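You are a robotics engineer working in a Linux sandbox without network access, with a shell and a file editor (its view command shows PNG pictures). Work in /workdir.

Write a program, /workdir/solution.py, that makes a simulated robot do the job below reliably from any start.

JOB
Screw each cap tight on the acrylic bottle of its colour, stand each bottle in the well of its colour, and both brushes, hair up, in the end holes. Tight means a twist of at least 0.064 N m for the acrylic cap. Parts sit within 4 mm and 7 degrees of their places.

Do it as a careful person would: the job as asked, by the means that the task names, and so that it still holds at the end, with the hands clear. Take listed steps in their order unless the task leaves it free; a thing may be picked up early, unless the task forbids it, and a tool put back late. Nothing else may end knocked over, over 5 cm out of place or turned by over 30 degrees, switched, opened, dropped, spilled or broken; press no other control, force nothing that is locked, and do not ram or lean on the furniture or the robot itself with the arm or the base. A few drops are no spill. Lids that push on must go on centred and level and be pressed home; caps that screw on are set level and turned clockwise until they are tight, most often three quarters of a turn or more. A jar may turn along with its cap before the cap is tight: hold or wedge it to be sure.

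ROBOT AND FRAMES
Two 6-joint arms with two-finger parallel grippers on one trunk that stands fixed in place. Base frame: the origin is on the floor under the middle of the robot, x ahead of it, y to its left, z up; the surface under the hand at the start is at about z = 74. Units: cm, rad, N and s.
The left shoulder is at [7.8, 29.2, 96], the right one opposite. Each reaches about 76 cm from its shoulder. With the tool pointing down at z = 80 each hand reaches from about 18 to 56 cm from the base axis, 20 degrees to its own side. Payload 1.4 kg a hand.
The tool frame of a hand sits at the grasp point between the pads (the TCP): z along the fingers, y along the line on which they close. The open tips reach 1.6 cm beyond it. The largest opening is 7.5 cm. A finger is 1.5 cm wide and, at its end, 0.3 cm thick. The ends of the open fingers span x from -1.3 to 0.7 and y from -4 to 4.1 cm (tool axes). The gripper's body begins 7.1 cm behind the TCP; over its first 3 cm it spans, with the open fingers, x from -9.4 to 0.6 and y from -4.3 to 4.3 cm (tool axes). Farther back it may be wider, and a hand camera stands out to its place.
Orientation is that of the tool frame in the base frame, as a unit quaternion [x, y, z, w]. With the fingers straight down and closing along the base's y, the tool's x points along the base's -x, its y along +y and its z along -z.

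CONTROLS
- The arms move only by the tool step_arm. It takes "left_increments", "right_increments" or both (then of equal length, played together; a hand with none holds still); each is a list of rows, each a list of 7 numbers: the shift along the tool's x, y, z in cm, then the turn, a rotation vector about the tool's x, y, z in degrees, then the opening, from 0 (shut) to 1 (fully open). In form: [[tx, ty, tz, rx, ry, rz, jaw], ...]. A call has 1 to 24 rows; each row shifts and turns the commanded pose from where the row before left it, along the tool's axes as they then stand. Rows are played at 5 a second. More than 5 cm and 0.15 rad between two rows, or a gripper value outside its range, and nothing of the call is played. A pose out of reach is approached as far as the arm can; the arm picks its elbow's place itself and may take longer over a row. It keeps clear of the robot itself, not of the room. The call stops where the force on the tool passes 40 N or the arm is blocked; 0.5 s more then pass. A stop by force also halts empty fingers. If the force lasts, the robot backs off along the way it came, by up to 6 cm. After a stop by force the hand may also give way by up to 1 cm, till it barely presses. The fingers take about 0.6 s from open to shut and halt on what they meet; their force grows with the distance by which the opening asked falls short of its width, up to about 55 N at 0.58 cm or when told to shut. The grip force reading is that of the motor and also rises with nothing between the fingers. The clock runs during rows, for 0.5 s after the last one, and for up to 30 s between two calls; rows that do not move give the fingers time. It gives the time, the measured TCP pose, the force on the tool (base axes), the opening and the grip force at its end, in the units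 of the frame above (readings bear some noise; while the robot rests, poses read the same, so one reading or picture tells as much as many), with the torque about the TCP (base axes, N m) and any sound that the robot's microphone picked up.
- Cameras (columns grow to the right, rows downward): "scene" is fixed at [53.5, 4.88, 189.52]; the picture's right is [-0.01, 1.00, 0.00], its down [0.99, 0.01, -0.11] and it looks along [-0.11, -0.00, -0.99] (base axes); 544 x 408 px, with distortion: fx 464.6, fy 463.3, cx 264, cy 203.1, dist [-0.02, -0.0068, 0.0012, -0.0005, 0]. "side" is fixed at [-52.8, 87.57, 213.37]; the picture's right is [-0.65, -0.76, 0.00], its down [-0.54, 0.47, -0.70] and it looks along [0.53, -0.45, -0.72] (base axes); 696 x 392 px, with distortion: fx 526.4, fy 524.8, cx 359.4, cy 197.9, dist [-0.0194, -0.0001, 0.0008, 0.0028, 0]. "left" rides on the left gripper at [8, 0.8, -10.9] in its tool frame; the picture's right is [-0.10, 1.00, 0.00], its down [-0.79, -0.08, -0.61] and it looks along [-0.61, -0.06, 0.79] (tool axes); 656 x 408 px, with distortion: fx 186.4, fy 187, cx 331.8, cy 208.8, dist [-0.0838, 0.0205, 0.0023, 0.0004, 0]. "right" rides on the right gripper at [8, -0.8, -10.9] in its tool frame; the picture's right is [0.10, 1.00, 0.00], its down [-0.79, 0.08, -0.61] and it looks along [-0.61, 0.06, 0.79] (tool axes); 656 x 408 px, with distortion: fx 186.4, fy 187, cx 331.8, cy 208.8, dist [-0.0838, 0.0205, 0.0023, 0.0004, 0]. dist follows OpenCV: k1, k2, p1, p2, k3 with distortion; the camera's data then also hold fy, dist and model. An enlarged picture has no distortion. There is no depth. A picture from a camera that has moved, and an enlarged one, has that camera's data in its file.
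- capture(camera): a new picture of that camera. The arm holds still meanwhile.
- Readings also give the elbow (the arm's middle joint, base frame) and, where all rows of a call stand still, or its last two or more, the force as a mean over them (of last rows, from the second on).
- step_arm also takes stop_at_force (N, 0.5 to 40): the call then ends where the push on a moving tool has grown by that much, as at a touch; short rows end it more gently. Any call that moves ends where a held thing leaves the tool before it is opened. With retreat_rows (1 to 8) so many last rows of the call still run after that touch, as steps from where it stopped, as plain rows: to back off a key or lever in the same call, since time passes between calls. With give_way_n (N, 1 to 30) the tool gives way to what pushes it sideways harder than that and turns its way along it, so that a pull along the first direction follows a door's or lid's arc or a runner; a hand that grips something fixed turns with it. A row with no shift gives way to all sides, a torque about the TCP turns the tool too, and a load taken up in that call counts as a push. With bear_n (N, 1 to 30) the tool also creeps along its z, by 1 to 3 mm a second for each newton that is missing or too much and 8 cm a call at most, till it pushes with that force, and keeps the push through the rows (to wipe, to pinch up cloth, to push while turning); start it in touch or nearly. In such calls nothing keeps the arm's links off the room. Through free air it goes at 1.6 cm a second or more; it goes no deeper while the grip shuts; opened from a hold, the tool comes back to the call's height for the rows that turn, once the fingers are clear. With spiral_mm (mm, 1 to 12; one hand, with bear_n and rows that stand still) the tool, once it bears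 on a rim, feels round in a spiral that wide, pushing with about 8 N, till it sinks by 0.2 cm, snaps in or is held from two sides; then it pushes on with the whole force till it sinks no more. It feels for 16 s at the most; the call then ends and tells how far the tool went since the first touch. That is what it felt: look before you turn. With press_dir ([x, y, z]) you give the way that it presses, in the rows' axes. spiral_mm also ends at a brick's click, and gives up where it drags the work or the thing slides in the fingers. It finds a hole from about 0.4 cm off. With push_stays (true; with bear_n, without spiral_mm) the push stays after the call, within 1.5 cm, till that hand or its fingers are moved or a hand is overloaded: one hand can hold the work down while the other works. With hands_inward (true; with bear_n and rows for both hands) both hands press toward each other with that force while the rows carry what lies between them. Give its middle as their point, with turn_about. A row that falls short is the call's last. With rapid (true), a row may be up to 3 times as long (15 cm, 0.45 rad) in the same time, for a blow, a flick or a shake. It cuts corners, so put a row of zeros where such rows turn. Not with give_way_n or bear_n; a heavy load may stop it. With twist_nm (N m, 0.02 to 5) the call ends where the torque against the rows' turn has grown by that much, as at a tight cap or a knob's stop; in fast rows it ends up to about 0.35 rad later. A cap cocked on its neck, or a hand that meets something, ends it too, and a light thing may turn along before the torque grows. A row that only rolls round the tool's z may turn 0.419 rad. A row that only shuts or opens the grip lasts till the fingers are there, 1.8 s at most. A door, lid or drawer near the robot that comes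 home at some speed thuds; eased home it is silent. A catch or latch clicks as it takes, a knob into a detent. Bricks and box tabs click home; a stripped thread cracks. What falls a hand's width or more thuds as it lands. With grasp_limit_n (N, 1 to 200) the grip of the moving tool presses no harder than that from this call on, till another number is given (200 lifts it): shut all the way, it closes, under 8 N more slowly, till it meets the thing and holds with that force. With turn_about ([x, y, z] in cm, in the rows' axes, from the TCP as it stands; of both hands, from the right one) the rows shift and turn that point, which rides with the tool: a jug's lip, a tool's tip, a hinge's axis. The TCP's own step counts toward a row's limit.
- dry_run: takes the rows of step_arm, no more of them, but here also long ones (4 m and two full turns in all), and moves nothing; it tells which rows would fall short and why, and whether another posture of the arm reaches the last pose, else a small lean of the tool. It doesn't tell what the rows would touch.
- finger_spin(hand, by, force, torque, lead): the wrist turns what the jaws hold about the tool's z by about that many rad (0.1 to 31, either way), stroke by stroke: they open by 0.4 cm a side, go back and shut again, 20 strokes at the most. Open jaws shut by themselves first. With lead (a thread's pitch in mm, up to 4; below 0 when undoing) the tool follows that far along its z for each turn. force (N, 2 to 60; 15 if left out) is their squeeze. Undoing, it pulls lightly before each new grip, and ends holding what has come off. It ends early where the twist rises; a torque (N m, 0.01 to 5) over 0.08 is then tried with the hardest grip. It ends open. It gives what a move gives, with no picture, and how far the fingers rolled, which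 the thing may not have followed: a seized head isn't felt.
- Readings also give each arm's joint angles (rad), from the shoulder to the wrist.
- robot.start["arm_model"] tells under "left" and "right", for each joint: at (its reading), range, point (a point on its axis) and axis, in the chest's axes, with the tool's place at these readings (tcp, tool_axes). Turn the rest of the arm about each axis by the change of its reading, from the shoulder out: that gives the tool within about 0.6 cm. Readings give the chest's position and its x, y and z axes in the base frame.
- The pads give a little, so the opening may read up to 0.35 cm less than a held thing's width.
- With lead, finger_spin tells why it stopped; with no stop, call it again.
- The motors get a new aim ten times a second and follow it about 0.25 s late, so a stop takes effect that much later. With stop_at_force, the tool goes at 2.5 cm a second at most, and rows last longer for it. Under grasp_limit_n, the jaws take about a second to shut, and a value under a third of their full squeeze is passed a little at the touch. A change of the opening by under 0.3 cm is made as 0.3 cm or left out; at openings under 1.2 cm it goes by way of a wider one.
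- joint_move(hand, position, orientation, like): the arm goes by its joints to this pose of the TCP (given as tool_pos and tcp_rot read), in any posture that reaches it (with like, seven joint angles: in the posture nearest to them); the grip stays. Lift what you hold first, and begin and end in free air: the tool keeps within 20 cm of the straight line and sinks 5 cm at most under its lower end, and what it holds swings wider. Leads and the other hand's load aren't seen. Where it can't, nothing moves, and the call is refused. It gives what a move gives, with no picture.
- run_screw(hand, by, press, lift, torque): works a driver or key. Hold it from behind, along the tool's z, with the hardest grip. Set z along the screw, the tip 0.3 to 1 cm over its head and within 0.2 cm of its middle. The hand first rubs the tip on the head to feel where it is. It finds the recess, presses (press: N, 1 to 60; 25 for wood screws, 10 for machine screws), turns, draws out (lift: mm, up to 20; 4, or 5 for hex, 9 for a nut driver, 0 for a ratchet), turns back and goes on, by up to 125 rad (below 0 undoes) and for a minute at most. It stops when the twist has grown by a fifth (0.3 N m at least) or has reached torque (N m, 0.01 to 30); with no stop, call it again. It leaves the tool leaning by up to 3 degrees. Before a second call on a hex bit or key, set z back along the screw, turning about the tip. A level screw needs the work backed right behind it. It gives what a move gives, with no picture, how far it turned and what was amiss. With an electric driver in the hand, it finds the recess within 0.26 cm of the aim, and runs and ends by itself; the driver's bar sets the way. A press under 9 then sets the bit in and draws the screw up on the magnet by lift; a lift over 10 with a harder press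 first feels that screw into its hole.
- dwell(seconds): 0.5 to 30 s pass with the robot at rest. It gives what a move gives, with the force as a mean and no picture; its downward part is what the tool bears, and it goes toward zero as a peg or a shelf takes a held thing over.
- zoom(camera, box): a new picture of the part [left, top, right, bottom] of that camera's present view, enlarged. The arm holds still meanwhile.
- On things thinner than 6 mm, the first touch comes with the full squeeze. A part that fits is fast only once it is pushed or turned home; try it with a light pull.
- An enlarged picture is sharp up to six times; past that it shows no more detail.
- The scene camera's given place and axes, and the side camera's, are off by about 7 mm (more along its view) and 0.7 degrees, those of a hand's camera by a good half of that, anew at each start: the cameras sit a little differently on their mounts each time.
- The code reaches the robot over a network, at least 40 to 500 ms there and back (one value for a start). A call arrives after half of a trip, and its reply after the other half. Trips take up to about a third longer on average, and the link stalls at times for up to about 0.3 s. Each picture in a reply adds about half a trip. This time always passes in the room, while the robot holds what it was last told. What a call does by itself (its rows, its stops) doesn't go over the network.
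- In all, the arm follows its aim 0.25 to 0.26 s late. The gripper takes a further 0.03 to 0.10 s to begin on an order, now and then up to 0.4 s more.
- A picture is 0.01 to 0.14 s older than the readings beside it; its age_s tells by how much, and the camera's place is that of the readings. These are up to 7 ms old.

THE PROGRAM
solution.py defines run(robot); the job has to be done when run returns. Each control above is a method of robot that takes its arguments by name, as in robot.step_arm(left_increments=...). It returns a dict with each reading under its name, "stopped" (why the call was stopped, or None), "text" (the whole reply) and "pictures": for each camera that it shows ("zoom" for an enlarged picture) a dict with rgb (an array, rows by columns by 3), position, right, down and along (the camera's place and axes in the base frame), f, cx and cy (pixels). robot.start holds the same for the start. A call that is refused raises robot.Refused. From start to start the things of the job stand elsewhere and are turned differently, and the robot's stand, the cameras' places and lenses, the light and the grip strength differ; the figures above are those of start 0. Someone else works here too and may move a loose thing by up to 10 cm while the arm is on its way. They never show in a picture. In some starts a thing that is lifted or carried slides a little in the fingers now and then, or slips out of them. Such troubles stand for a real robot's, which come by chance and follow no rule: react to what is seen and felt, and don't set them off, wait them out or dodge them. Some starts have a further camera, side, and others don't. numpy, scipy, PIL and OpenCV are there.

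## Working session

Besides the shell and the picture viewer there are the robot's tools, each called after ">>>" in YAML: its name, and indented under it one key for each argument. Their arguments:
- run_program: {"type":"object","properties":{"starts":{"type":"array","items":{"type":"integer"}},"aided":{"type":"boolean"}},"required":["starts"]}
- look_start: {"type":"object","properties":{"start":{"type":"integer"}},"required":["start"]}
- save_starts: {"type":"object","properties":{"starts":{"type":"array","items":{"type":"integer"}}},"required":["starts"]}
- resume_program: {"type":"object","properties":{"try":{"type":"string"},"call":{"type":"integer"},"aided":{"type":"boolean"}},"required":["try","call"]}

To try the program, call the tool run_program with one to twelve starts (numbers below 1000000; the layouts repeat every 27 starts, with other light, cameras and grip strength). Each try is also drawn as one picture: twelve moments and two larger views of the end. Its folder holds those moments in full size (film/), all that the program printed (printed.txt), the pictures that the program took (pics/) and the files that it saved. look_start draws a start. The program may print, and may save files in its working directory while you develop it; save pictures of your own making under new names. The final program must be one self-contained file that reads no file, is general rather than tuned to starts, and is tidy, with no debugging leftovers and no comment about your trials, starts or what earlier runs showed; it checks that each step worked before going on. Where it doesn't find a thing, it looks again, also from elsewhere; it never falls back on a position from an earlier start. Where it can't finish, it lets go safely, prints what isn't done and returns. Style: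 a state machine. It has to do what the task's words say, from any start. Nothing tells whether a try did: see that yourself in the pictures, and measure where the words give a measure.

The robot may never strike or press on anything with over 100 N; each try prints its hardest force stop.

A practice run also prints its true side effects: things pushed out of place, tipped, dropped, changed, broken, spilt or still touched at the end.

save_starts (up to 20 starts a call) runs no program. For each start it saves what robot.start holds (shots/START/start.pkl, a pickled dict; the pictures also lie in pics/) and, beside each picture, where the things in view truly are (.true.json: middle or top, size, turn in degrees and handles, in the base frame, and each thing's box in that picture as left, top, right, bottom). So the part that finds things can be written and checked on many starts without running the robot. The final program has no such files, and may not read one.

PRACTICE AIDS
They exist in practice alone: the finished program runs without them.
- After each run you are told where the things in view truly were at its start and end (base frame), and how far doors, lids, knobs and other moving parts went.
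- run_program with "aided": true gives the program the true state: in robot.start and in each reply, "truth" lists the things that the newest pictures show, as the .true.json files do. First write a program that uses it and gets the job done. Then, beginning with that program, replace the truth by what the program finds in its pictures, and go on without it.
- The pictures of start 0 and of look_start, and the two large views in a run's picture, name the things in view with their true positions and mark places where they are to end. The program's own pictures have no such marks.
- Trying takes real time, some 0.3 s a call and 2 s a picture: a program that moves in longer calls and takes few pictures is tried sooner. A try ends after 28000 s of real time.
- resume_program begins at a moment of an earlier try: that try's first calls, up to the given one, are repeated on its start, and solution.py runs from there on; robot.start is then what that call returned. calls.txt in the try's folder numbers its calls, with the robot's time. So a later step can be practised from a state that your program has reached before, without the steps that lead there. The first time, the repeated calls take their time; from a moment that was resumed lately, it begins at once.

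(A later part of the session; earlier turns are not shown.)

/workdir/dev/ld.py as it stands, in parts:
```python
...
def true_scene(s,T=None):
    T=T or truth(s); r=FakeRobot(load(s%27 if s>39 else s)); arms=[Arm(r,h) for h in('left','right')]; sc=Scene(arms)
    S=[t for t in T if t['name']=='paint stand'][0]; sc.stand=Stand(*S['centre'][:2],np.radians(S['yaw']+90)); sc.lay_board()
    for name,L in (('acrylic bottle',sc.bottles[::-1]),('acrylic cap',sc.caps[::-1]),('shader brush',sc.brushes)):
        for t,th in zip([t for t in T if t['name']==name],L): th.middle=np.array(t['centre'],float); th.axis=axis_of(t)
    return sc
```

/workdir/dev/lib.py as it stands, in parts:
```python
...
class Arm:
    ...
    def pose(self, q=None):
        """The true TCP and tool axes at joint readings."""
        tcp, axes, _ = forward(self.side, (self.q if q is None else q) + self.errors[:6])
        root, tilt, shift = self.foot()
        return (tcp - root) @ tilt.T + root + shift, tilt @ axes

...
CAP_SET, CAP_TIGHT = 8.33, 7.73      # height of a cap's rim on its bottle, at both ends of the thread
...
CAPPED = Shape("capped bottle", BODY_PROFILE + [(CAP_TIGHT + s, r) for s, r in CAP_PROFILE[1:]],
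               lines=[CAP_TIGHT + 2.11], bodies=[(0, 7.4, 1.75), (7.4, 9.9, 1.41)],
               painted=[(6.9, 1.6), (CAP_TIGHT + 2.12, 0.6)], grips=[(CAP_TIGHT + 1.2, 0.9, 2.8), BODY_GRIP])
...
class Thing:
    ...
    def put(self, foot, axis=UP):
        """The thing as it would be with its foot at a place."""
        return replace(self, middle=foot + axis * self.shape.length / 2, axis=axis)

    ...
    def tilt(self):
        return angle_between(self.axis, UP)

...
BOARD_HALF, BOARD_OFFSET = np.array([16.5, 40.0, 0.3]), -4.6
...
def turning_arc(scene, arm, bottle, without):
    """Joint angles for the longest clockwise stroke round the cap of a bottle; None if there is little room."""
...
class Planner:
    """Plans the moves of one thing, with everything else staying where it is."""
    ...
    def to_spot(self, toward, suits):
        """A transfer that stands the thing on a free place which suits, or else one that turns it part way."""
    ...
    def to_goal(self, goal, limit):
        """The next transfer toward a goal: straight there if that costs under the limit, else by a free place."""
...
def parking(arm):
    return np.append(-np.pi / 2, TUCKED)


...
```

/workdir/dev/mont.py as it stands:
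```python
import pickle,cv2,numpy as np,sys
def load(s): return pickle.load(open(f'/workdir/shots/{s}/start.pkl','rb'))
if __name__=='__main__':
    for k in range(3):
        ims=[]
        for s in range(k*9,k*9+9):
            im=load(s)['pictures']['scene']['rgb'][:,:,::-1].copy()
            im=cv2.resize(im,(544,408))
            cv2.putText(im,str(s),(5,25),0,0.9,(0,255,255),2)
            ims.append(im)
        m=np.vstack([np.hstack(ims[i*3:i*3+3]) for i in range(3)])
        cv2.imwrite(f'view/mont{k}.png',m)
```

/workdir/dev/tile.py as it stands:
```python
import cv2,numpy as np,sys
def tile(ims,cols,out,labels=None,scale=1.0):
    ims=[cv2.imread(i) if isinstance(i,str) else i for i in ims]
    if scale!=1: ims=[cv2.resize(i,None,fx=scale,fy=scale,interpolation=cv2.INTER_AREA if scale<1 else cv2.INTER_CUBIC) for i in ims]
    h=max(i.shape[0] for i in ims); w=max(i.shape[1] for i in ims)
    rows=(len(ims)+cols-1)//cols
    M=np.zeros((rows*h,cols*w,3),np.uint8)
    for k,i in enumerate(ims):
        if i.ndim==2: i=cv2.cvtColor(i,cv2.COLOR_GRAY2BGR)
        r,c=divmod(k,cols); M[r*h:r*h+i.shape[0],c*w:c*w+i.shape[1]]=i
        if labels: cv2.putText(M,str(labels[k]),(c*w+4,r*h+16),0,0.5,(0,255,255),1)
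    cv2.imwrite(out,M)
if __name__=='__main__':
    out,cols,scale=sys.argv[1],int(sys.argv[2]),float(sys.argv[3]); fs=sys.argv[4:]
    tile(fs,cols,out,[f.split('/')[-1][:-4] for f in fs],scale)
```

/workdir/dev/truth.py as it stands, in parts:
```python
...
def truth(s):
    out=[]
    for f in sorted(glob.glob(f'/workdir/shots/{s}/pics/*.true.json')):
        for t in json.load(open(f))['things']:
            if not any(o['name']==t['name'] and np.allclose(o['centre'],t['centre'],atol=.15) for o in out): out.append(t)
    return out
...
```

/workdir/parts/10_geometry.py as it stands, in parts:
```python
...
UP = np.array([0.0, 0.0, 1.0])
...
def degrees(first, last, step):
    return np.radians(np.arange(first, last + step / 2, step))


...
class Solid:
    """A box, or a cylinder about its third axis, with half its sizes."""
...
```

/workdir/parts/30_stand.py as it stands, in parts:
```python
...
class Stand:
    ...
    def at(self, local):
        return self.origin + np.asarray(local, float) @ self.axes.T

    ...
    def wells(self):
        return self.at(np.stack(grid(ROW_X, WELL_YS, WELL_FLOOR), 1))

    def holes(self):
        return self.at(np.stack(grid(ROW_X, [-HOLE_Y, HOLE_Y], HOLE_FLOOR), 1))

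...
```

```bash
cd /workdir; cat parts/50_things.py parts/60_scene.py
```

```text
# ------------------------------------------------------------------ things


class Shape:
    """A solid of revolution. Places on it are given as (height above its foot, radius)."""

    def __init__(self, name, profile, lines, bodies, painted, grips):
        self.name, self.profile, self.bodies, self.painted = name, np.array(profile), bodies, np.array(painted)
        self.length, self.radius = self.profile.max(0)
        self.grips = np.array(grips)            # height on the shape, depth along the tool's z, width
        steps = np.diff(self.profile, axis=0)
        normals = unit(np.stack([-steps[:, 1], steps[:, 0]], 1))
        sides = [(*(corner + part * step), step[1] / step[0], way)
                 for corner, step in zip(self.profile, steps) if step[0] > 0.25
                 for count in [int(step[0] / (0.2 + 0.04 * self.length)) + 1]
                 for part in (np.arange(count) + 0.5) / count for way in (-1, 1)]
        rims = [(*corner, *before, *after, corner[0] in lines, angle)
                for corner, before, after in zip(self.profile[1:], normals, normals[1:])
                if corner[0] in lines or dot(before, after) < 0.97
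                for angle in np.linspace(0, 2 * np.pi, int(8 + 9 * corner[1]), endpoint=False)]
        self.sides, self.rims = np.array(sides).T, np.array(rims).T

    def outline(self, middle, axis, eye):
        """Points on the silhouette and on lines of the surface, their tangents, and which ones face the eye."""
        middle, axis = middle[..., None, :], axis[..., None, :]
        foot = middle - axis * self.length / 2
        above = dot(eye - foot, axis)
        aside = eye - foot - above[..., None] * axis
        height, radius, slope, way = self.sides
        cosine = (radius + slope * (above - height)) / np.maximum(norm(aside), 1e-3)
        sine = way * np.sqrt(np.maximum(1 - cosine ** 2, 0))
        out = cosine.clip(-1, 1)[..., None] * unit(aside) + sine[..., None] * np.cross(axis, unit(aside))
        sides = foot + height[:, None] * axis + radius[:, None] * out, axis + slope[:, None] * out, np.abs(cosine) < 0.9

        height, radius, up_1, out_1, up_2, out_2, line, angle = self.rims
        first, second = across(axis)
        cosine, sine = np.cos(angle)[:, None], np.sin(angle)[:, None]
        out = cosine * first + sine * second
        up, outward = above - height, dot(aside, out) - radius
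        faces_1, faces_2 = up_1 * up + out_1 * outward, up_2 * up + out_2 * outward
        seen = (faces_1 * faces_2 < 0) | ((line > 0) & (np.minimum(faces_1, faces_2) > 0.25 * np.hypot(up, outward)))
        rims = foot + height[:, None] * axis + radius[:, None] * out, cosine * second - sine * first, seen
        return tuple(np.concatenate(pair, -1 if pair[0].dtype == bool else -2) for pair in zip(sides, rims))

    def contains(self, middle, axis, points):
        height = dot(points - middle, axis)
        radius = np.interp(height + self.length / 2, *self.profile.T)
        return norm(points - middle - height[..., None] * axis) < radius - 0.08


BODY_PROFILE = [(0, 0), (0, 1.5), (0.3, 1.75), (6.4, 1.75), (6.9, 1.62), (7.35, 1.3), (7.65, 0.97)]
CAP_PROFILE = [(0, 0), (0, 1.41), (1.4, 1.41), (1.95, 1.35), (2.1, 1.22), (2.11, 1.17), (2.12, 0)]
CAP_SET, CAP_TIGHT = 8.33, 7.73      # height of a cap's rim on its bottle, at both ends of the thread
CAP_GRIP, BODY_GRIP = (1.35, 0.9, 2.8), (5.6, 0.7, 3.5)

CAP = Shape("cap", CAP_PROFILE, lines=[2.11], bodies=[(0, 2.12, 1.41)], painted=[(2.12, 0.6)], grips=[CAP_GRIP])
BOTTLE = Shape("bottle", BODY_PROFILE + [(8.8, 0.95), (8.81, 0.8), (8.82, 0)], lines=[8.81],
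               bodies=[(0, 7.4, 1.75), (7.4, 8.8, 1.0)], painted=[(6.9, 1.6), (7.35, 1.3)],
               grips=[BODY_GRIP, (4.2, 0.7, 3.5)])
CAPPED = Shape("capped bottle", BODY_PROFILE + [(CAP_TIGHT + s, r) for s, r in CAP_PROFILE[1:]],
               lines=[CAP_TIGHT + 2.11], bodies=[(0, 7.4, 1.75), (7.4, 9.9, 1.41)],
               painted=[(6.9, 1.6), (CAP_TIGHT + 2.12, 0.6)], grips=[(CAP_TIGHT + 1.2, 0.9, 2.8), BODY_GRIP])
BRUSH = Shape("brush", [(0, 0), (0.03, 0.15), (0.2, 0.3), (2.5, 0.4), (5, 0.47), (11, 0.53), (13.48, 0.47),
                        (13.5, 0.46), (15, 0.42), (19.5, 0)], lines=[13.48],
              bodies=[(0, 15.5, 0.5), (15.5, 19.5, 0.85)], painted=[(3, 0.2), (6, 0.2), (12, 0.2)],
              grips=[(10.3, 0.8, 1.05), (10.3, 1.25, 1.05), (8.0, 0.8, 1.05)])


@dataclass(eq=False)
class Thing:
    """A cap, bottle or brush. Its axis points from its foot to its top; `middle` is None while it is not found."""
    shape: Shape
    paint: int = None                   # the well that its colour belongs to
    middle: np.ndarray = None
    axis: np.ndarray = None
    tight: bool = False

    def at(self, height):
        return self.middle + (np.asarray(height, float)[..., None] - self.shape.length / 2) * self.axis

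    def put(self, foot, axis=UP):
        """The thing as it would be with its foot at a place."""
        return replace(self, middle=foot + axis * self.shape.length / 2, axis=axis)

    def carried(self, tcp, axes):
        """A thing given in tool axes, in the base frame."""
        return replace(self, middle=tcp + axes @ self.middle, axis=axes @ self.axis)

    def seen_from(self, tcp, axes):
        return replace(self, middle=(self.middle - tcp) @ axes, axis=self.axis @ axes)

    def tilt(self):
        return angle_between(self.axis, UP)

    def solids(self):
        axes = np.column_stack([*across(self.axis), self.axis])
        return [Solid(self.at((low + high) / 2), axes, np.array([radius, radius, (high - low) / 2]), True)
                for low, high, radius in self.shape.bodies]

    def balls(self):
        radius = max(self.shape.radius, 0.8)
        heights = np.linspace(0.5 * radius, self.shape.length - 0.5 * radius, int(self.shape.length / radius) + 1)
        return self.at(heights), np.full(len(heights), 1.1 * radius)

    def corners(self, margin):
        reach = self.shape.radius + margin
        return np.vstack([cube(end, reach) for end in self.at([self.shape.radius, self.shape.length - 1])])
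# ------------------------------------------------------------------- scene

BOARD_HALF, BOARD_OFFSET = np.array([16.5, 40.0, 0.3]), -4.6
CEILING = 86.0                          # above all that stands on the board, except for the brushes
EVERYWHERE = np.array([300.0, 300.0, 50.0])


class Scene:
    """What is known of the workplace."""

    def __init__(self, arms):
        self.arms, self.stand, self.board, self.rests = arms, None, None, []
        self.caps = [Thing(CAP, paint) for paint in range(5)]
        self.bottles = [Thing(BOTTLE, paint) for paint in range(5)]
        self.brushes = [Thing(BRUSH), Thing(BRUSH)]

    def things(self):
        """A cap that is on its bottle counts as part of it."""
        loose = [cap for cap, bottle in zip(self.caps, self.bottles) if bottle.shape is BOTTLE]
        return self.bottles + self.brushes + loose

    def lay_board(self):
        self.board = Solid(self.stand.at([BOARD_OFFSET, 0, -BOARD_HALF[2]]), self.stand.axes, BOARD_HALF)

    def on_board(self, x, y, z):
        return self.board.centre * [1, 1, 0] + np.stack(grid(x, y, z), 1) @ self.board.axes.T

    def inside_board(self, points):
        """How far points lie inside the board's rim."""
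        return (BOARD_HALF - np.abs((points - self.board.centre) @ self.board.axes))[..., :2].min(-1)

    def support(self, points):
        return np.where(self.inside_board(points) > 0, BOARD_Z, TABLE_Z)

    def solids(self, without=()):
        """All that stands on the table."""
        found = [Solid(np.array([0, 0, TABLE_Z - EVERYWHERE[2]]), np.eye(3), EVERYWHERE)] + self.rests
        if self.stand is not None:
            found += [self.board] + self.stand.solids()
        for thing in self.things():
            if thing.middle is not None and thing not in without:
                found += thing.solids()
        return found

    def backdrop(self):
        """The space behind the board, where a leaflet or anything else may stand."""
        if self.board is None:
            return Solid(np.array([100.0, 0, 75]), np.eye(3), np.array([50.0, 150, 30]))
        axes = self.board.axes @ about(1, 0.35)
        foot = self.on_board(BOARD_HALF[0] + 1.8, 0, TABLE_Z)[0]
        return Solid(foot + axes @ [40, 0, 14], axes, np.array([40.0, 150, 15]))

    def obstacles(self, arm, without=()):
        """All that an arm has to keep clear of, the robot included."""
        q = backward(arm.side, np.array([25.0, 15 * arm.side, 80]), TOOL_DOWN)
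        shift = arm.pose(q)[0] - forward(arm.side, q)[0]
        robot = [Solid(np.array([3.5, 0, 81]) + shift, np.eye(3), np.array([11.9, 44, 3.4]))]
        robot += [Solid(arm_root(side) + shift, np.eye(3), np.array([5.5, 5.5, 16]), True) for side in (-1, 1)]
        return self.solids(without) + robot + [self.backdrop()] + self.other_arms(arm)

    def other_arms(self, arm):
        return [Solid(centre, np.eye(3), np.full(3, radius), True)
                for other in self.arms if other is not arm and not other.parked
                for centre, radius in zip(*other.balls(other.q, other.gap)) if radius > 0.4]


def ceiling(height):
    return Solid(np.array([0, 0, height - EVERYWHERE[2]]), np.eye(3), EVERYWHERE)


def clearance(arm, q, gap, solids, load=None):
    """For each set of joint angles, how near the arm comes to the solids; 2 stands for anything more."""
    centres, radii = arm.balls(q, gap, load)
    radii = np.broadcast_to(radii, centres.shape[:-1])
    lowest, gaps = centres[..., 2] - radii, np.full(radii.shape, 2.0)
    for solid in solids:
        near = lowest < solid.centre[2] + np.abs(solid.axes[2]) @ solid.half + 2
        gaps[near] = np.minimum(gaps[near], solid.distance(centres[near]) - radii[near])
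    return gaps.min(-1)


def ray_points(points, eye):
    """Points on the way from each of the points to the eye."""
    steps = np.minimum(0.3 * 1.3 ** np.arange(20), 0.9 * norm(eye - points)[..., None])
    return points[..., None, :] + steps[..., None] * unit(eye - points)[..., None, :]


def in_sight(points, eye, solids):
    rays = ray_points(points, eye)
    return np.all([solid.distance(rays).min(-1) > -0.03 for solid in solids], axis=0)
```

```bash
cd /workdir; cat parts/70_planning.py; cat dev/build.sh dev/harness.py dev/ld.py
```

```text
# ---------------------------------------------------------------- planning

BACK_OFF, HOVER = 3.2, 1.6              # cm before a grasp, and above a place
JAW_ROOM, RELEASE_ROOM = 1.6, 0.9       # cm by which the jaws are wider than a thing, before and after holding it
LEAST_ROOM, LEAST_CLEARANCE = 0.06, 0.15
AZIMUTHS = degrees(0, 345, 15)
TURNING_STEP = np.radians(10)


@dataclass
class Transfer:
    """One way to take a thing to a goal."""
    arm: Arm
    thing: Thing
    goal: Thing
    held: Thing                         # the thing in tool axes
    width: float
    pick: np.ndarray                    # joint angles at the grasp
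    cost: float


def frame_of(axis):
    return np.stack([*across(axis), axis], -1)


def holds_of(thing):
    """Ways in which a thing can lie between the jaws: (the thing in tool axes, its width there)."""
    return [(replace(thing, middle=[0, 0, depth] + (thing.shape.length / 2 - height) * axis, axis=axis), width)
            for height, depth, width in thing.shape.grips
            for axis in about(1, degrees(-170, 180, 10)) @ -UP]


def pose_to_hold(thing, held, axes):
    """The tool pose nearest to the given axes at which what is held coincides with a thing."""
    axes = turn_onto(axes @ held.axis, thing.axis) @ axes
    return thing.middle - axes @ held.middle, axes


def best_poses(arm, thing, holds, spare, solids, lift):
    """For each hold, the cost and the joint angles of the best way to have the hand on a thing."""
    frames = frame_of(np.array([held.axis for held, _ in holds]))
    axes = frame_of(thing.axis) @ about(2, AZIMUTHS) @ inverse(frames)[:, None]
    tcp = thing.middle - apply(axes, np.array([held.middle for held, _ in holds])[:, None])
    q = arm.joints(np.stack([tcp, tcp - BACK_OFF * axes[..., 2], tcp + lift * UP]), axes)
    room, lean = joint_room(q).min(0), np.arccos(np.clip(-axes[..., 2, 2], -1, 1))
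    widths = np.array([width for _, width in holds])[:, None]
    clear = np.zeros(room.shape)
    for width in np.unique(widths):
        trial = (room > LEAST_ROOM) & (lean < 1.6) & (widths == width)
        clear[trial] = clearance(arm, q[:, trial], width + spare, solids + thing.solids()).min(0)
    cost = (3 * np.maximum(0.3 - room, 0) + 0.7 * np.maximum(1.0 - clear, 0) + 0.25 * lean + 0.3 * lean ** 2
            + 0.06 * np.abs(q[0, ..., 5]) + 0.1 * np.abs(q[0, ..., 4] - np.pi / 2))
    cost = np.where(clear > LEAST_CLEARANCE, cost, np.inf)
    best = np.arange(len(holds)), cost.argmin(1)
    return cost[best], q[0][best]


def turning_arc(scene, arm, bottle, without):
    """Joint angles for the longest clockwise stroke round the cap of a bottle; None if there is little room."""
    outward = np.arctan2(*(bottle.middle - arm_root(arm.side))[1::-1])
    height, depth, width = CAP_GRIP
    axes = tool_axes(outward - TURNING_STEP * np.arange(-12, 13), 0.0)
    q = arm.joints(bottle.at(CAP_TIGHT + height + depth + np.array([[0], [BACK_OFF]])), axes)
    free = joint_room(q).min(0) > 0.1
    free[free] = clearance(arm, q[0, free], width + JAW_ROOM, scene.obstacles(arm, without)) > 0.4
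    runs = np.split(np.arange(len(free)), np.flatnonzero(np.diff(free)) + 1)
    longest = max(runs, key=lambda run: free[run].sum())
    return axes[longest[:21]] if free[longest].sum() >= 13 else None


class Planner:
    """Plans the moves of one thing, with everything else staying where it is."""

    def __init__(self, scene, thing):
        self.scene, self.thing, self.holds = scene, thing, holds_of(thing)
        self.known = {}

    def poses(self, arm, placed, spare):
        if (arm, placed, spare) not in self.known:
            solids = self.scene.obstacles(arm, [self.thing])
            self.known[arm, placed, spare] = best_poses(arm, placed, self.holds, spare, solids, 4.5)
        return self.known[arm, placed, spare]

    def direct(self, start, goal):
        """The best single transfer, or None."""
        options = []
        for arm in self.scene.arms:
            costs, picks = self.poses(arm, start, JAW_ROOM)
            if np.isfinite(costs).any():
                costs = costs + self.poses(arm, goal, RELEASE_ROOM)[0] + 0.001 * np.arange(len(costs))
                best = costs.argmin()
                options.append(Transfer(arm, self.thing, goal, *self.holds[best], picks[best], costs[best]))
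        return min((option for option in options if np.isfinite(option.cost)), key=lambda o: o.cost, default=None)

    def spots(self, toward, count=24):
        """Free places on the board for the thing, the handiest on its way toward a point first."""
        feet = self.scene.on_board(np.arange(-13, 14, 2.0), np.arange(-36, 37, 2.0), BOARD_Z)
        solids = [solid for solid in self.scene.solids([self.thing]) if solid.half.max() < 30]
        room = np.min([solid.distance(feet + height * UP) for solid in solids for height in (0.5, 1.6)], axis=0)
        reach = [norm((feet - arm_root(side))[:, :2]) for side in (np.sign(self.thing.middle[1]), np.sign(toward[1]))]
        cost = (0.5 * np.maximum(7 - room, 0) + 0.3 * np.maximum(7 - self.scene.inside_board(feet), 0)
                + sum(0.15 * np.maximum(r - 42, 0) + 0.3 * np.maximum(26 - r, 0) for r in reach)
                + 0.3 * np.maximum(25 - feet[:, 0], 0) + 0.015 * (norm(feet - toward) + norm(feet - self.thing.middle)))
        chosen = []
        for foot in feet[np.argsort(cost)][room[np.argsort(cost)] > 3.4]:
            if all(norm(foot - other) > 3.5 for other in chosen):
                chosen.append(foot)
        return chosen[:count]

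    def to_spot(self, toward, suits):
        """A transfer that stands the thing on a free place which suits, or else one that turns it part way."""
        for foot in self.spots(toward):
            goal = self.thing.put(foot)
            first = self.direct(self.thing, goal)
            if first and suits(goal):
                return first
        if self.thing.tilt() < 1:
            return None
        for foot in self.spots(toward, 4):
            for axis in about(2, AZIMUTHS[::3]) @ [1.0, 0, 0]:
                goal = replace(self.thing, middle=foot + self.thing.shape.radius * UP, axis=axis)
                first = self.direct(self.thing, goal)
                if first and min(s.distance(goal.balls()[0]).min() for s in self.scene.solids([self.thing])) > 0.4 \
                        and self.direct(goal, self.thing.put(foot)):
                    return first
        return None

    def to_goal(self, goal, limit):
        """The next transfer toward a goal: straight there if that costs under the limit, else by a free place."""
        straight = self.direct(self.thing, goal)
        if straight and straight.cost < limit:
            return straight
        limit = min(limit, straight.cost - 0.4) if straight else np.inf

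        def suits(between):
            second = self.direct(between, goal)
            return second and second.cost < limit

        return self.to_spot(goal.middle, suits) or straight


def rise(arm, q, height):
    """Joint angles up from q until hand and load are above a height, giving way where the reach ends."""
    tcp, axes = arm.pose(q)
    centres, radii = arm.balls(q, arm.opening, arm.load)
    lift = max(height - (centres[:, 2] - radii).min(), 0)
    shifts = np.array(sorted(np.arange(-10, 16, 0.5), key=abs))[:, None] * unit((arm_root(arm.side) - tcp) * [1, 1, 0])
    options = arm.joints(tcp + np.linspace(0, lift, int(lift) + 2)[:, None, None] * UP + shifts, axes)
    fits = joint_room(options) > min(LEAST_ROOM, joint_room(q) - 0.005)
    return options[np.arange(len(options)), fits.argmax(1)] if fits.any(1).all() else None


def route(scene, arm, goal, without=()):
    """A path of joint angles to a goal: up, over everything, and down."""
    solids = scene.obstacles(arm, without)
    allowed = min(clearance(arm, np.array([arm.q, goal]), arm.opening, solids, arm.load).min() - 0.1, 0.2)
    for extra in (0, 2, 5, 9, 13):
        up, down = rise(arm, arm.q, CEILING + extra), rise(arm, goal, CEILING + extra)
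        if up is None or down is None or \
                clearance(arm, np.vstack([up, down]), arm.opening, solids, arm.load).min() < allowed:
            continue
        tucked = [np.append(q[0], TUCKED + [-0.02 * extra, 0, 0, 0, 0]) for q in (up[-1], down[-1])]
        for stations in ([up[-1], down[-1]], [up[-1], (tucked[0] + tucked[1]) / 2, down[-1]],
                         [up[-1], *tucked, down[-1]]):
            over = np.vstack([np.linspace(a, b, 30) for a, b in zip(stations, stations[1:])])
            clear = clearance(arm, over, arm.opening, solids + [ceiling(CEILING - 1.5)], arm.load)
            if clear.min() > min(1.0, clear[0] - 0.05, clear[-1] - 0.05):
                return np.vstack([up, over, down[::-1]])
    raise Trouble(f"no free way for the {arm.name} arm")


TUCKED = backward(1, arm_root(1) + [25, 0, 4], TOOL_DOWN)[1:]


def parking(arm):
    return np.append(-np.pi / 2, TUCKED)


def viewpoints(scene, arm, target, distances, rng):
    """Joint angles, and the camera's places, at which a hand camera has a target in the clear part of its view."""
    count = 2500
    axes = tool_axes(rng.uniform(-2.2, 2.2, count), rng.uniform(-0.35, 1.2, count))
    axes = axes @ about(0, rng.uniform(-0.45, 0.45, count))
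    eyes = target - axes @ unit([-0.2, 0, 1]) * rng.uniform(*distances, (count, 1))
    q = arm.joints(eyes - axes @ arm.camera.mount_place, axes)
    usable = np.flatnonzero((joint_room(q) > 0.15) & (unit(eyes - target)[:, 2] > 0.4))[:500]
    usable = usable[clearance(arm, q[usable], FULL_GAP, scene.obstacles(arm) + [ceiling(CEILING)]) > 1.5]
    return q[usable], eyes[usable]
#!/bin/bash
# build.sh [extra files]: parts + extras -> solution.py ; parts -> dev/lib.py
cd /workdir
python3 - "$@" <<'P'
import sys,glob
src='\n\n\n'.join(open(f).read().strip('\n') for f in sorted(glob.glob('parts/*.py')))+'\n'
open('dev/lib.py','w').write(src)
open('solution.py','w').write(src+''.join('\n\n'+open(f).read() for f in sys.argv[1:]))
P
python3 -m py_compile solution.py
import pickle, time
np.set_printoptions(precision=2,suppress=True,linewidth=200)
LOGF=open('log.txt','w')
def P(*a): print(*a,file=LOGF,flush=True)
def park_q(arm): return backward(arm.side,np.array([6,54.*arm.side,101]),tool_axes(np.pi/2*arm.side,0.0))
def calib_poses(arm,stand,rng,n=8):
    N=1500
    axes=tool_axes(rng.uniform(-1.5,1.5,N),rng.uniform(-.15,1.0,N))@about(0,rng.uniform(-.4,.4,N))
    look=axes@[-.17,0,.985]; cam=stand.at(np.c_[np.zeros(N),rng.uniform(-6,6,N),np.full(N,3.)])-look*rng.uniform(21,30,(N,1))
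    tcp=cam-axes@arm.camera.mount_place; q=arm.joints(tcp,axes)
    good=(joint_room(q)>.12)&(tcp[:,2]>90)&(cam[:,2]>92)&(stand.local(tcp)[:,0]<5)&(look[:,2]<-.6)
    q=q[good]; ch=[np.argmin(norm(q-q.mean(0)))]
    while len(ch)<n: ch.append(np.argmax(norm((q[:,None]-q[ch])*[2,1,1,1,1.5,.7]).min(1)))
    return q[ch]
def setup(robot,hands=('left','right'),n=8):
    rng=np.random.default_rng(0)
    arms={h:Arm(robot,h) for h in ('left','right')}
    for a in arms.values(): a.swing_to(park_q(a))
    T=[t for t in robot.start['truth'] if t['name']=='paint stand'][0]
    stand=Stand(*T['centre'][:2],np.radians(T['yaw']+90))
    for h in hands:
        a=arms[h]; views=[]
        for q in calib_poses(a,stand,rng,n):
            a.swing_to(q); a.read(robot.dwell(seconds=0.5)); v=a.camera.look(stand.corners(3 if len(views)<2 else 1)); p0,R0=v.place,v.axes
            okk=stand.locate_camera(v,(.05,.7) if not views else (.015,.4),rng)
            if okk: views.append(v); rms=a.calibrate(views)
            P(h,okk,'pred err',v.place-p0,np.degrees(to_vector(v.axes@R0.T)),'rms %.2f'%rms)
        P(h,np.degrees(a.errors[:6]),a.errors[6:9],np.degrees(a.errors[9:14]),a.errors[14:])
        a.views=views; a.swing_to(park_q(a))
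    return arms,stand,rng
def brief(r,h): return {k:v for k,v in r.items() if k not in('text','pictures','truth','short') and not k.startswith(('right' if h=='left' else 'left','chest')) and not any(w in k for w in('elbow','joint','tcp_rot','tool_pos'))}
def things(r,name): return [t for t in r['truth'] if t['name']==name]
def near(robot,name,p,cam='scene'):
    r=robot.capture(camera=cam); t=min(things(r,name),key=lambda t:norm(np.array(t['centre'][:2])-p[:2])); return t['centre'],t['yaw'],t['tilt']
def ball(c,r): return np.array(c)+np.stack(grid([-r,r],[-r,r],[-r,r]),1)
def go(a,p,R,stride=3,tol=None,point=(0,0,0),**o):
    L=a.line(np.array(p,float),R); assert joint_room(L).min()>0,(p,L); r=a.follow(L,stride=stride,**o)
    if tol: P('   settle %.2f'%a.settle(L[-1],tol,point))
    return r
class Counting:
    """robot wrapper that counts calls (for resume_program) """
    def __init__(s,robot,n=0): s.__dict__.update(r=robot,n=n,start=robot.start,Refused=robot.Refused,last=None)
    def __getattr__(s,k):
        f=getattr(s.r,k)
        def g(**kw):
            s.n+=1; s.last=f(**kw); return s.last
        return g
def save_state(name,robot,obj):
    class Pk(pickle.Pickler):
        def persistent_id(s,o):
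            if o is robot: return 'robot'
            if isinstance(o,type) and globals().get(o.__name__) is o: return 'cls:'+o.__name__
    with open('/workdir/dev/ck_%s.pkl'%name,'wb') as f: Pk(f).dump(obj)
    print('checkpoint',name,'after call',robot.n)
def load_state(name,robot):
    class Up(pickle.Unpickler):
        def persistent_load(s,p): return robot if p=='robot' else globals()[p[4:]]
    return Up(open('/workdir/dev/ck_%s.pkl'%name,'rb')).load()
def tr(robot,name,p):
    c=[t for t in robot.last['truth'] if t['name']==name]
    if not c: return None
    t=min(c,key=lambda t:norm(np.array(t['centre'][:2])-p[:2])); return t['centre'],t['yaw'],t['tilt']
import sys,pickle; sys.path.insert(0,'/workdir/dev')
import lib,__main__
from lib import *
from tile import tile
np.set_printoptions(precision=2,suppress=True,linewidth=200)
def unpickle(f):
    class Up(pickle.Unpickler):
        def find_class(s,m,n): return getattr(lib,n) if hasattr(lib,n) and not m.startswith('numpy') else super().find_class(m,n)
        def persistent_load(s,p): return None if p=='robot' else getattr(lib,p[4:])
    return Up(open(f,'rb')).load()
import json,glob
def pic(f):
    j=json.load(open(f[:-4]+'.json')); j['rgb']=cv2.imread(f)[:,:,::-1].copy(); return j
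from mont import load
from truth import truth
class FakeRobot:
    def __init__(s,st): s.start=st
def axis_of(t):
    y,k=np.radians(t['yaw']),np.radians(t['tilt']); return about(2,y)@about(0,k)@UP
def true_scene(s,T=None):
    T=T or truth(s); r=FakeRobot(load(s%27 if s>39 else s)); arms=[Arm(r,h) for h in('left','right')]; sc=Scene(arms)
    S=[t for t in T if t['name']=='paint stand'][0]; sc.stand=Stand(*S['centre'][:2],np.radians(S['yaw']+90)); sc.lay_board()
    for name,L in (('acrylic bottle',sc.bottles[::-1]),('acrylic cap',sc.caps[::-1]),('shader brush',sc.brushes)):
        for t,th in zip([t for t in T if t['name']==name],L): th.middle=np.array(t['centre'],float); th.axis=axis_of(t)
    return sc
```

View /workdir/start0/pics/000_scene.png

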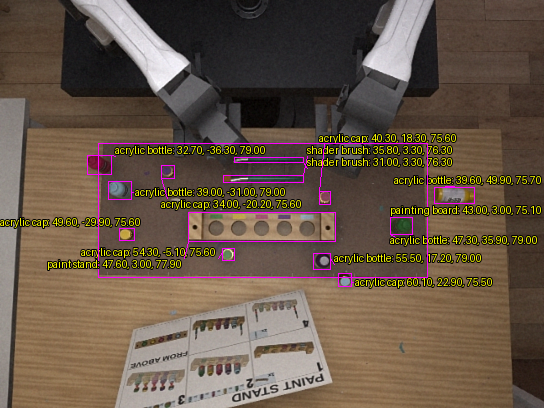

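```bash
cd /workdir; cat dev/truth.py dev/mont.py dev/tile.py; python3 - <<'E'
import sys; sys.path.insert(0,'dev')
from ld import *
for t in truth(0): print({k:v for k,v in t.items() if k!='box'})
E
ls shots/0 shots/0/pics view
```

```text
import json,glob,numpy as np
def truth(s):
    out=[]
    for f in sorted(glob.glob(f'/workdir/shots/{s}/pics/*.true.json')):
        for t in json.load(open(f))['things']:
            if not any(o['name']==t['name'] and np.allclose(o['centre'],t['centre'],atol=.15) for o in out): out.append(t)
    return out
if __name__=='__main__':
  for s in range(30):
    T=truth(s)
    print('==',s)
    for n in ['acrylic bottle','acrylic cap','shader brush','paint stand','painting board']:
        print('  ',n[-6:],' '.join('(%g,%g,%g%s%s)'%(*t['centre'],(' y%g'%t['yaw']) if (t['tilt'] or n[:3]!='acr') else '',(' T%g'%t['tilt']) if t['tilt'] else '') for t in T if t['name']==n))
    o=[t for t in T if t['name'] not in ['acrylic bottle','acrylic cap','shader brush','paint stand','painting board']]
    if o: print(o)
import pickle,cv2,numpy as np,sys
def load(s): return pickle.load(open(f'/workdir/shots/{s}/start.pkl','rb'))
if __name__=='__main__':
    for k in range(3):
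        ims=[]
        for s in range(k*9,k*9+9):
            im=load(s)['pictures']['scene']['rgb'][:,:,::-1].copy()
            im=cv2.resize(im,(544,408))
            cv2.putText(im,str(s),(5,25),0,0.9,(0,255,255),2)
            ims.append(im)
        m=np.vstack([np.hstack(ims[i*3:i*3+3]) for i in range(3)])
        cv2.imwrite(f'view/mont{k}.png',m)
import cv2,numpy as np,sys
def tile(ims,cols,out,labels=None,scale=1.0):
    ims=[cv2.imread(i) if isinstance(i,str) else i for i in ims]
    if scale!=1: ims=[cv2.resize(i,None,fx=scale,fy=scale,interpolation=cv2.INTER_AREA if scale<1 else cv2.INTER_CUBIC) for i in ims]
    h=max(i.shape[0] for i in ims); w=max(i.shape[1] for i in ims)
    rows=(len(ims)+cols-1)//cols
    M=np.zeros((rows*h,cols*w,3),np.uint8)
    for k,i in enumerate(ims):
        if i.ndim==2: i=cv2.cvtColor(i,cv2.COLOR_GRAY2BGR)
        r,c=divmod(k,cols); M[r*h:r*h+i.shape[0],c*w:c*w+i.shape[1]]=i
        if labels: cv2.putText(M,str(labels[k]),(c*w+4,r*h+16),0,0.5,(0,255,255),1)
    cv2.imwrite(out,M)
if __name__=='__main__':
    out,cols,scale=sys.argv[1],int(sys.argv[2]),float(sys.argv[3]); fs=sys.argv[4:]
    tile(fs,cols,out,[f.split('/')[-1][:-4] for f in fs],scale)
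{'name': 'acrylic bottle', 'centre': [39.0, -31.0, 79.0], 'size': [3.5, 3.5, 8.8], 'yaw': 178.0, 'tilt': 0, 'foot_top_z': [74.6, 83.4]}
{'name': 'acrylic bottle', 'centre': [55.5, 17.2, 79.0], 'size': [3.5, 3.5, 8.8], 'yaw': -157.0, 'tilt': 0, 'foot_top_z': [74.6, 83.4]}
{'name': 'acrylic bottle', 'centre': [32.7, -36.3, 79.0], 'size': [3.5, 3.5, 8.8], 'yaw': 143.0, 'tilt': 0, 'foot_top_z': [74.6, 83.4]}
{'name': 'acrylic bottle', 'centre': [39.6, 49.9, 75.7], 'size': [3.5, 3.5, 8.8], 'yaw': 176.0, 'tilt': 90, 'foot_top_z': [73.5, 77.8]}
{'name': 'acrylic bottle', 'centre': [47.3, 35.9, 79.0], 'size': [3.5, 3.5, 8.8], 'yaw': 0.0, 'tilt': 0, 'foot_top_z': [74.6, 83.4]}
{'name': 'shader brush', 'centre': [31.0, 3.3, 76.3], 'size': [1.1, 1.8, 19.5], 'yaw': -1.0, 'tilt': 90, 'foot_top_z': [75.4, 77.1]}
{'name': 'shader brush', 'centre': [35.8, 3.3, 76.3], 'size': [1.1, 1.8, 19.5], 'yaw': -1.0, 'tilt': 90, 'foot_top_z': [75.4, 77.1]}
{'name': 'acrylic cap', 'centre': [60.1, 22.9, 75.5], 'size': [2.8, 2.8, 2.1], 'yaw': 9.0, 'tilt': 22, 'foot_top_z': [73.9, 77.0]}
{'name': 'acrylic cap', 'centre': [34.0, -20.2, 75.6], 'size': [2.8, 2.8, 2.1], 'yaw': 165.0, 'tilt': 0, 'foot_top_z': [74.6, 76.7]}
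{'name': 'acrylic cap', 'centre': [40.3, 18.3, 75.6], 'size': [2.8, 2.8, 2.1], 'yaw': 125.0, 'tilt': 0, 'foot_top_z': [74.6, 76.7]}
{'name': 'acrylic cap', 'centre': [49.6, -29.9, 75.6], 'size': [2.8, 2.8, 2.1], 'yaw': 10.0, 'tilt': 0, 'foot_top_z': [74.6, 76.7]}
{'name': 'acrylic cap', 'centre': [54.3, -5.1, 75.6], 'size': [2.8, 2.8, 2.1], 'yaw': -61.0, 'tilt': 0, 'foot_top_z': [74.6, 76.7]}
{'name': 'painting board', 'centre': [43.0, 3.0, 75.1], 'size': [80.0, 33.0, 2.3], 'yaw': -90.0, 'tilt': 0, 'foot_top_z': [74.0, 76.3]}
{'name': 'paint stand', 'centre': [47.6, 3.0, 77.9], 'size': [33.6, 6.4, 6.6], 'yaw': -90.0, 'tilt': 0, 'foot_top_z': [74.6, 81.2]}
shots/0:
pics
start.pkl

shots/0/pics:
000_left.json
000_left.png
000_left.true.json
000_right.json
000_right.png
000_right.true.json
000_scene.json
000_scene.png
000_scene.true.json
000_side.json
000_side.png
000_side.true.json

view:
a.png
mont0.png
mont1.png
mont2.png
```

```bash
cd /workdir; cat > dev/t_plan.py <<'E'
import sys,time; sys.path.insert(0,'/workdir/dev')
from ld import *
def prep(s):
    sc=true_scene(s)
    for c in sc.caps:
        if c.tilt()>0.05:
            l=(c.middle-sc.board.centre)@sc.board.axes
            out=sc.board.axes@([np.sign(l[0]),0,0] if BOARD_HALF[0]-abs(l[0])<BOARD_HALF[1]-abs(l[1]) else [0,np.sign(l[1]),0])
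            t=c.tilt(); c.axis=np.cos(t)*UP+np.sin(t)*out
    b=sc.brushes; mid=(b[0].middle+b[1].middle)/2; ax=b[0].axis
    side=np.cross(UP,ax)
    for h in (4.1,12.9):
        sc.rests.append(Solid((mid+(h-9.75)*ax)*[1,1,0]+[0,0,75.1],np.column_stack([side,ax,UP]),np.array([abs((b[0].middle-mid)@side)+1.6,.55,1.1])))
    for a in sc.arms: a.q=parking(a); a.parked=True
    return sc
def desc(t):
    tcp,ax=t.arm.pose(t.pick)
    return '%s cost %.2f lean %.0f heldaxis %s -> %s'%(t.arm.name[0],t.cost,np.degrees(np.arccos(-ax[2,2])),t.held.axis,t.goal.at(0))
def commit(t):
    t.thing.middle,t.thing.axis=t.goal.middle,t.goal.axis
def bring(sc,th,goal,limit,tag):
    for k in range(4):
        t=Planner(sc,th).to_goal(goal,limit)
        if t is None: print('   ',tag,'NONE from',th.middle,th.axis,'to',goal.middle); return False
        print('   ',tag,desc(t)); commit(t)
        if t.goal is goal: return True
    return False
if __name__=='__main__':
  for s in map(int,sys.argv[1:]):
    t0=time.time(); sc=prep(s); print('== start',s,sc.stand.origin,np.degrees(sc.stand.yaw))
    for p in range(5):
        b,c=sc.bottles[p],sc.caps[p]
        def turnable(bb): return bb.tilt()<.1 and any(turning_arc(sc,a,bb,[b,c]) is not None for a in sc.arms)
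        for k in range(3):
            if turnable(b): break
            t=Planner(sc,b).to_spot(c.middle,turnable)
            if t is None: print('    bottle',p,'NONE',b.middle,b.axis); break
            print('    bottle',p,b.middle,desc(t)); commit(t)
        if not turnable(b): continue
        g=c.put(b.at(CAP_SET))
        if bring(sc,c,g,1.2,'cap%d'%p):
            foot=b.at(0); b.shape=CAPPED; b.middle=b.put(foot).middle
    for p in range(5):
        b=sc.bottles[p]; bring(sc,b,b.put(sc.stand.wells()[p]),1.2,'well%d'%p)
    for b,h in zip(sc.brushes,sc.stand.holes()):
        bring(sc,b,b.put(h),9,'brush')
    print('   time %.1f'%(time.time()-t0))
E
dev/build.sh; python3 dev/t_plan.py 0 1
```

```text
== start 0 [47.6  3.  74.6] 0.0
    cap0 r cost 1.09 lean 20 heldaxis [-0.34  0.   -0.94] -> [ 34.  -13.   74.6]
    cap0 l cost 0.86 lean 0 heldaxis [ 0.  0. -1.] -> [47.3  35.9  82.92]
    bottle 1 [39.6 49.9 75.7] l cost 2.43 lean 30 heldaxis [-0.87  0.   -0.5 ] -> [ 38.  -13.   74.6]
    cap1 r cost 0.74 lean 0 heldaxis [ 0.  0. -1.] -> [ 38.   -13.    82.93]
    cap2 l cost 0.83 lean 0 heldaxis [ 0.  0. -1.] -> [ 30.  -13.   74.6]
    cap2 r cost 0.73 lean 0 heldaxis [ 0.  0. -1.] -> [ 32.7  -36.3   82.92]
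    bottle 3 [55.5 17.2 79. ] l cost 0.79 lean 20 heldaxis [-0.34  0.   -0.94] -> [ 30.  -13.   74.6]
    cap3 r cost 0.77 lean 0 heldaxis [ 0.  0. -1.] -> [ 30.   -13.    82.93]
    cap4 l cost 1.92 lean 38 heldaxis [-0.87  0.   -0.5 ] -> [ 39.   -31.    82.92]
    well0 l cost 1.04 lean 30 heldaxis [-0.5   0.   -0.87] -> [48.  -7.8 75.2]
    well1 r cost 0.77 lean 10 heldaxis [-0.17  0.   -0.98] -> [48.  -2.4 75.2]
    well2 r cost 0.94 lean 20 heldaxis [-0.34  0.   -0.94] -> [48.   3.  75.2]
    well3 l cost 0.76 lean 10 heldaxis [-0.17  0.   -0.98] -> [48.   8.4 75.2]
    well4 r cost 0.57 lean 0 heldaxis [ 0.  0. -1.] -> [ 34.  -15.   74.6]
    well4 l cost 0.89 lean 20 heldaxis [-0.34  0.   -0.94] -> [48.  13.8 75.2]
    brush l cost 1.71 lean 20 heldaxis [-0.94  0.   -0.34] -> [ 48.  -12.3  75.2]
    brush l cost 1.73 lean 20 heldaxis [-0.94  0.   -0.34] -> [48.  18.3 75.2]
   time 2.5
== start 1 [47.6  3.  74.6] 0.0
    cap0 r cost 0.80 lean 0 heldaxis [ 0.  0. -1.] -> [ 34.  -13.   74.6]
    cap0 l cost 0.80 lean 0 heldaxis [ 0.  0. -1.] -> [30.9  28.3  82.92]
    cap1 l cost 1.07 lean 8 heldaxis [ 0.5   0.   -0.87] -> [35.3  37.7  82.92]
    bottle 2 [ 54.8 -22.6  79. ] r cost 0.66 lean 10 heldaxis [-0.17  0.   -0.98] -> [ 34.  -13.   74.6]
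    cap2 l cost 1.14 lean 20 heldaxis [-0.34  0.   -0.94] -> [ 34.   -13.    82.93]
    cap3 l cost 2.17 lean 34 heldaxis [-0.87  0.   -0.5 ] -> [40.6  17.3  82.92]
    cap4 l cost 0.90 lean 0 heldaxis [ 0.  0. -1.] -> [40.  -5.  74.6]
    cap4 r cost 0.71 lean 0 heldaxis [ 0.  0. -1.] -> [ 28.8  -26.7   82.92]
    well0 l cost 1.17 lean 30 heldaxis [-0.5   0.   -0.87] -> [48.  -7.8 75.2]
    well1 l cost 0.86 lean 20 heldaxis [-0.34  0.   -0.94] -> [48.  -2.4 75.2]
    well2 r cost 0.86 lean 20 heldaxis [-0.34  0.   -0.94] -> [48.   3.  75.2]
    well3 l cost 0.68 lean 0 heldaxis [ 0.  0. -1.] -> [48.   8.4 75.2]
    well4 r cost 0.58 lean 0 heldaxis [ 0.  0. -1.] -> [ 34.  -13.   74.6]
    well4 l cost 0.89 lean 20 heldaxis [-0.34  0.   -0.94] -> [48.  13.8 75.2]
    brush l cost 1.71 lean 20 heldaxis [-0.94  0.   -0.34] -> [ 48.  -12.3  75.2]
    brush l cost 1.73 lean 20 heldaxis [-0.94  0.   -0.34] -> [48.  18.3 75.2]
   time 2.4
```

```bash
cd /workdir; python3 dev/t_plan.py $(seq 0 26) > /tmp/plan.txt; grep -c . /tmp/plan.txt; grep -E "==|NONE" /tmp/plan.txt | cut -c1-150; awk '/==/{s=$3} /cost/{for(i=1;i<=NF;i++) if($i=="cost" && $(i+1)>1.5 && $1!="brush") print s,$0}' /tmp/plan.txt; grep brush /tmp/plan.txt | awk '{print $2,$4,$6,$8,$9,$10,$11}' | sort | uniq -c | sort -k3 | tail -40
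```

```text
532
== start 0 [47.6  3.  74.6] 0.0
== start 1 [47.6  3.  74.6] 0.0
== start 2 [47.6  3.  74.6] 0.0
== start 3 [52.6  3.  74.6] 0.0
== start 4 [42.6  8.  74.6] 0.0
    cap3 NONE from [ 20.5 -18.6  75.4] [-0.28  0.    0.96] to [29.   -6.   83.99]
    cap4 NONE from [55.  26.3 75.5] [0.42 0.   0.91] to [ 26.4  -21.4   83.98]
== start 5 [47.6 -7.  74.6] 0.0
== start 6 [37.6  8.  74.6] 0.0
    cap3 NONE from [17.3 -7.5 75.6] [0. 0. 1.] to [ 40.   -16.    83.99]
== start 7 [47.6 -2.  74.6] 0.0
== start 8 [52.6  8.  74.6] 0.0
== start 9 [42.6  8.  74.6] 0.0
== start 10 [47.6  8.  74.6] 0.0
== start 11 [57.6 -2.  74.6] 0.0
== start 12 [57.6  3.  74.6] 0.0
== start 13 [52.6 -2.  74.6] 0.0
== start 14 [52.6 -7.  74.6] 0.0
== start 15 [47.6 -7.  74.6] 0.0
== start 16 [52.6 -7.  74.6] 0.0
    bottle 4 NONE [ 51.1 -53.3  75.8] [ 0.02 -1.    0.  ]
== start 17 [47.6 -2.  74.6] 0.0
== start 18 [52.6 -7.  74.6] 0.0
== start 19 [52.6  3.  74.6] 0.0
== start 20 [52.6 -2.  74.6] 0.0
== start 21 [42.6 -2.  74.6] 0.0
== start 22 [47.6 -2.  74.6] 0.0
== start 23 [ 42.6 -12.   74.6] 0.0
== start 24 [42.6 -2.  74.6] 0.0
== start 25 [42.6  3.  74.6] 0.0
== start 26 [ 46.4 -13.9  74.6] -45.0
    cap3 NONE from [ 19.2 -15.3  75.6] [0. 0. 1.] to [ 35.37 -14.18  83.99]
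0     bottle 1 [39.6 49.9 75.7] l cost 2.43 lean 30 heldaxis [-0.87  0.   -0.5 ] -> [ 38.  -13.   74.6]
0     cap4 l cost 1.92 lean 38 heldaxis [-0.87  0.   -0.5 ] -> [ 39.   -31.    82.92]
1     cap3 l cost 2.17 lean 34 heldaxis [-0.87  0.   -0.5 ] -> [40.6  17.3  82.92]
3     cap3 r cost 1.65 lean 40 heldaxis [-0.64  0.   -0.77] -> [45.  -5.  74.6]
3     bottle 4 [63.1 -0.4 79. ] r cost 1.51 lean 50 heldaxis [-0.77  0.   -0.64] -> [ 43.  -21.   74.6]
6     bottle 3 [ 40.   -16.    76.35] r cost 1.70 lean 30 heldaxis [-0.87  0.   -0.5 ] -> [ 40.  -16.   74.6]
10     bottle 2 [ 41.  -38.5  75.7] r cost 1.65 lean 30 heldaxis [-0.87  0.   -0.5 ] -> [ 44.  -16.   74.6]
11     cap0 r cost 1.69 lean 30 heldaxis [-0.5   0.   -0.87] -> [ 48.  -20.   74.6]
11     cap2 l cost 1.61 lean 40 heldaxis [-0.64  0.   -0.77] -> [ 44.  -18.   74.6]
12     cap1 l cost 1.72 lean 50 heldaxis [-0.77  0.   -0.64] -> [44.  29.  74.6]
12     cap2 r cost 1.55 lean 40 heldaxis [-0.64  0.   -0.77] -> [ 48.  -29.   74.6]
14     bottle 4 [ 41.  -52.8  75.8] r cost 1.64 lean 30 heldaxis [-0.87  0.   -0.5 ] -> [35.   7.  74.6]
16     well4 l cost 1.59 lean 30 heldaxis [-0.87  0.   -0.5 ] -> [41.  11.  74.6]
18     cap3 l cost 1.67 lean 40 heldaxis [-0.64  0.   -0.77] -> [43.  17.  74.6]
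18     bottle 4 [ 37.3 -53.3  75.7] r cost 1.98 lean 40 heldaxis [ 0.77  0.   -0.64] -> [ 39.  -23.   74.6]
20     well0 l cost 1.58 lean 50 heldaxis [-0.77  0.   -0.64] -> [ 39.  -26.   74.6]
21     bottle 0 [32.5 45.4 75.8] l cost 1.74 lean 30 heldaxis [-0.87  0.   -0.5 ] -> [29.  16.  74.6]
22     bottle 1 [27.2 44.3 75.7] l cost 1.69 lean 30 heldaxis [-0.87  0.   -0.5 ] -> [40.   8.  74.6]
22     cap3 l cost 1.73 lean 40 heldaxis [-0.64  0.   -0.77] -> [40.  22.  74.6]
24     cap2 r cost 2.04 lean 22 heldaxis [ 0.5   0.   -0.87] -> [ 33.  -26.   74.6]
25     cap2 l cost 1.87 lean 30 heldaxis [ 0.5   0.   -0.87] -> [ 33.  -21.   74.6]
26     cap2 l cost 1.55 lean 40 heldaxis [-0.64  0.   -0.77] -> [ 35.37 -14.18  74.6 ]
      2 l 1.63 20 [-0.94 0. -0.34] ->
      1 r 1.64 30 [ 0.87 0. -0.5
      1 l 1.66 20 [-0.94 0. -0.34] ->
      1 l 1.69 20 [-0.94 0. -0.34] ->
      1 r 1.70 30 [ 0.87 0. -0.5
      7 l 1.71 20 [-0.94 0. -0.34] ->
      3 l 1.73 20 [-0.94 0. -0.34] ->
      2 r 1.76 30 [ 0.87 0. -0.5
      1 r 1.77 30 [ 0.87 0. -0.5
      1 l 1.77 40 [ 0.64 0. -0.77]
      3 r 1.78 30 [ 0.87 0. -0.5
      2 r 1.80 30 [ 0.87 0. -0.5
      4 r 1.83 30 [ 0.87 0. -0.5
      4 r 1.85 30 [ 0.87 0. -0.5
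      5 l 1.91 25 [-0.94 0. -0.34] ->
      1 l 1.92 25 [-0.94 0. -0.34] ->
      1 r 1.92 30 [ 0.87 0. -0.5
      1 l 1.93 20 [-0.94 0. -0.34] ->
      2 l 1.95 25 [-0.94 0. -0.34] ->
      1 r 1.97 30 [ 0.87 0. -0.5
      1 l 2.02 30 [-0.87 0. -0.5 ]
      2 l 2.16 25 [-0.94 0. -0.34] ->
      1 l 2.18 30 [-0.87 0. -0.5 ]
      1 r 2.20 30 [ 0.87 0. -0.5
      1 l 2.25 18 [-0.98 0. -0.17] ->
      2 l 2.40 18 [-0.98 0. -0.17] ->
      3 r 2.71 25 [-0.94 0. -0.34] ->
```

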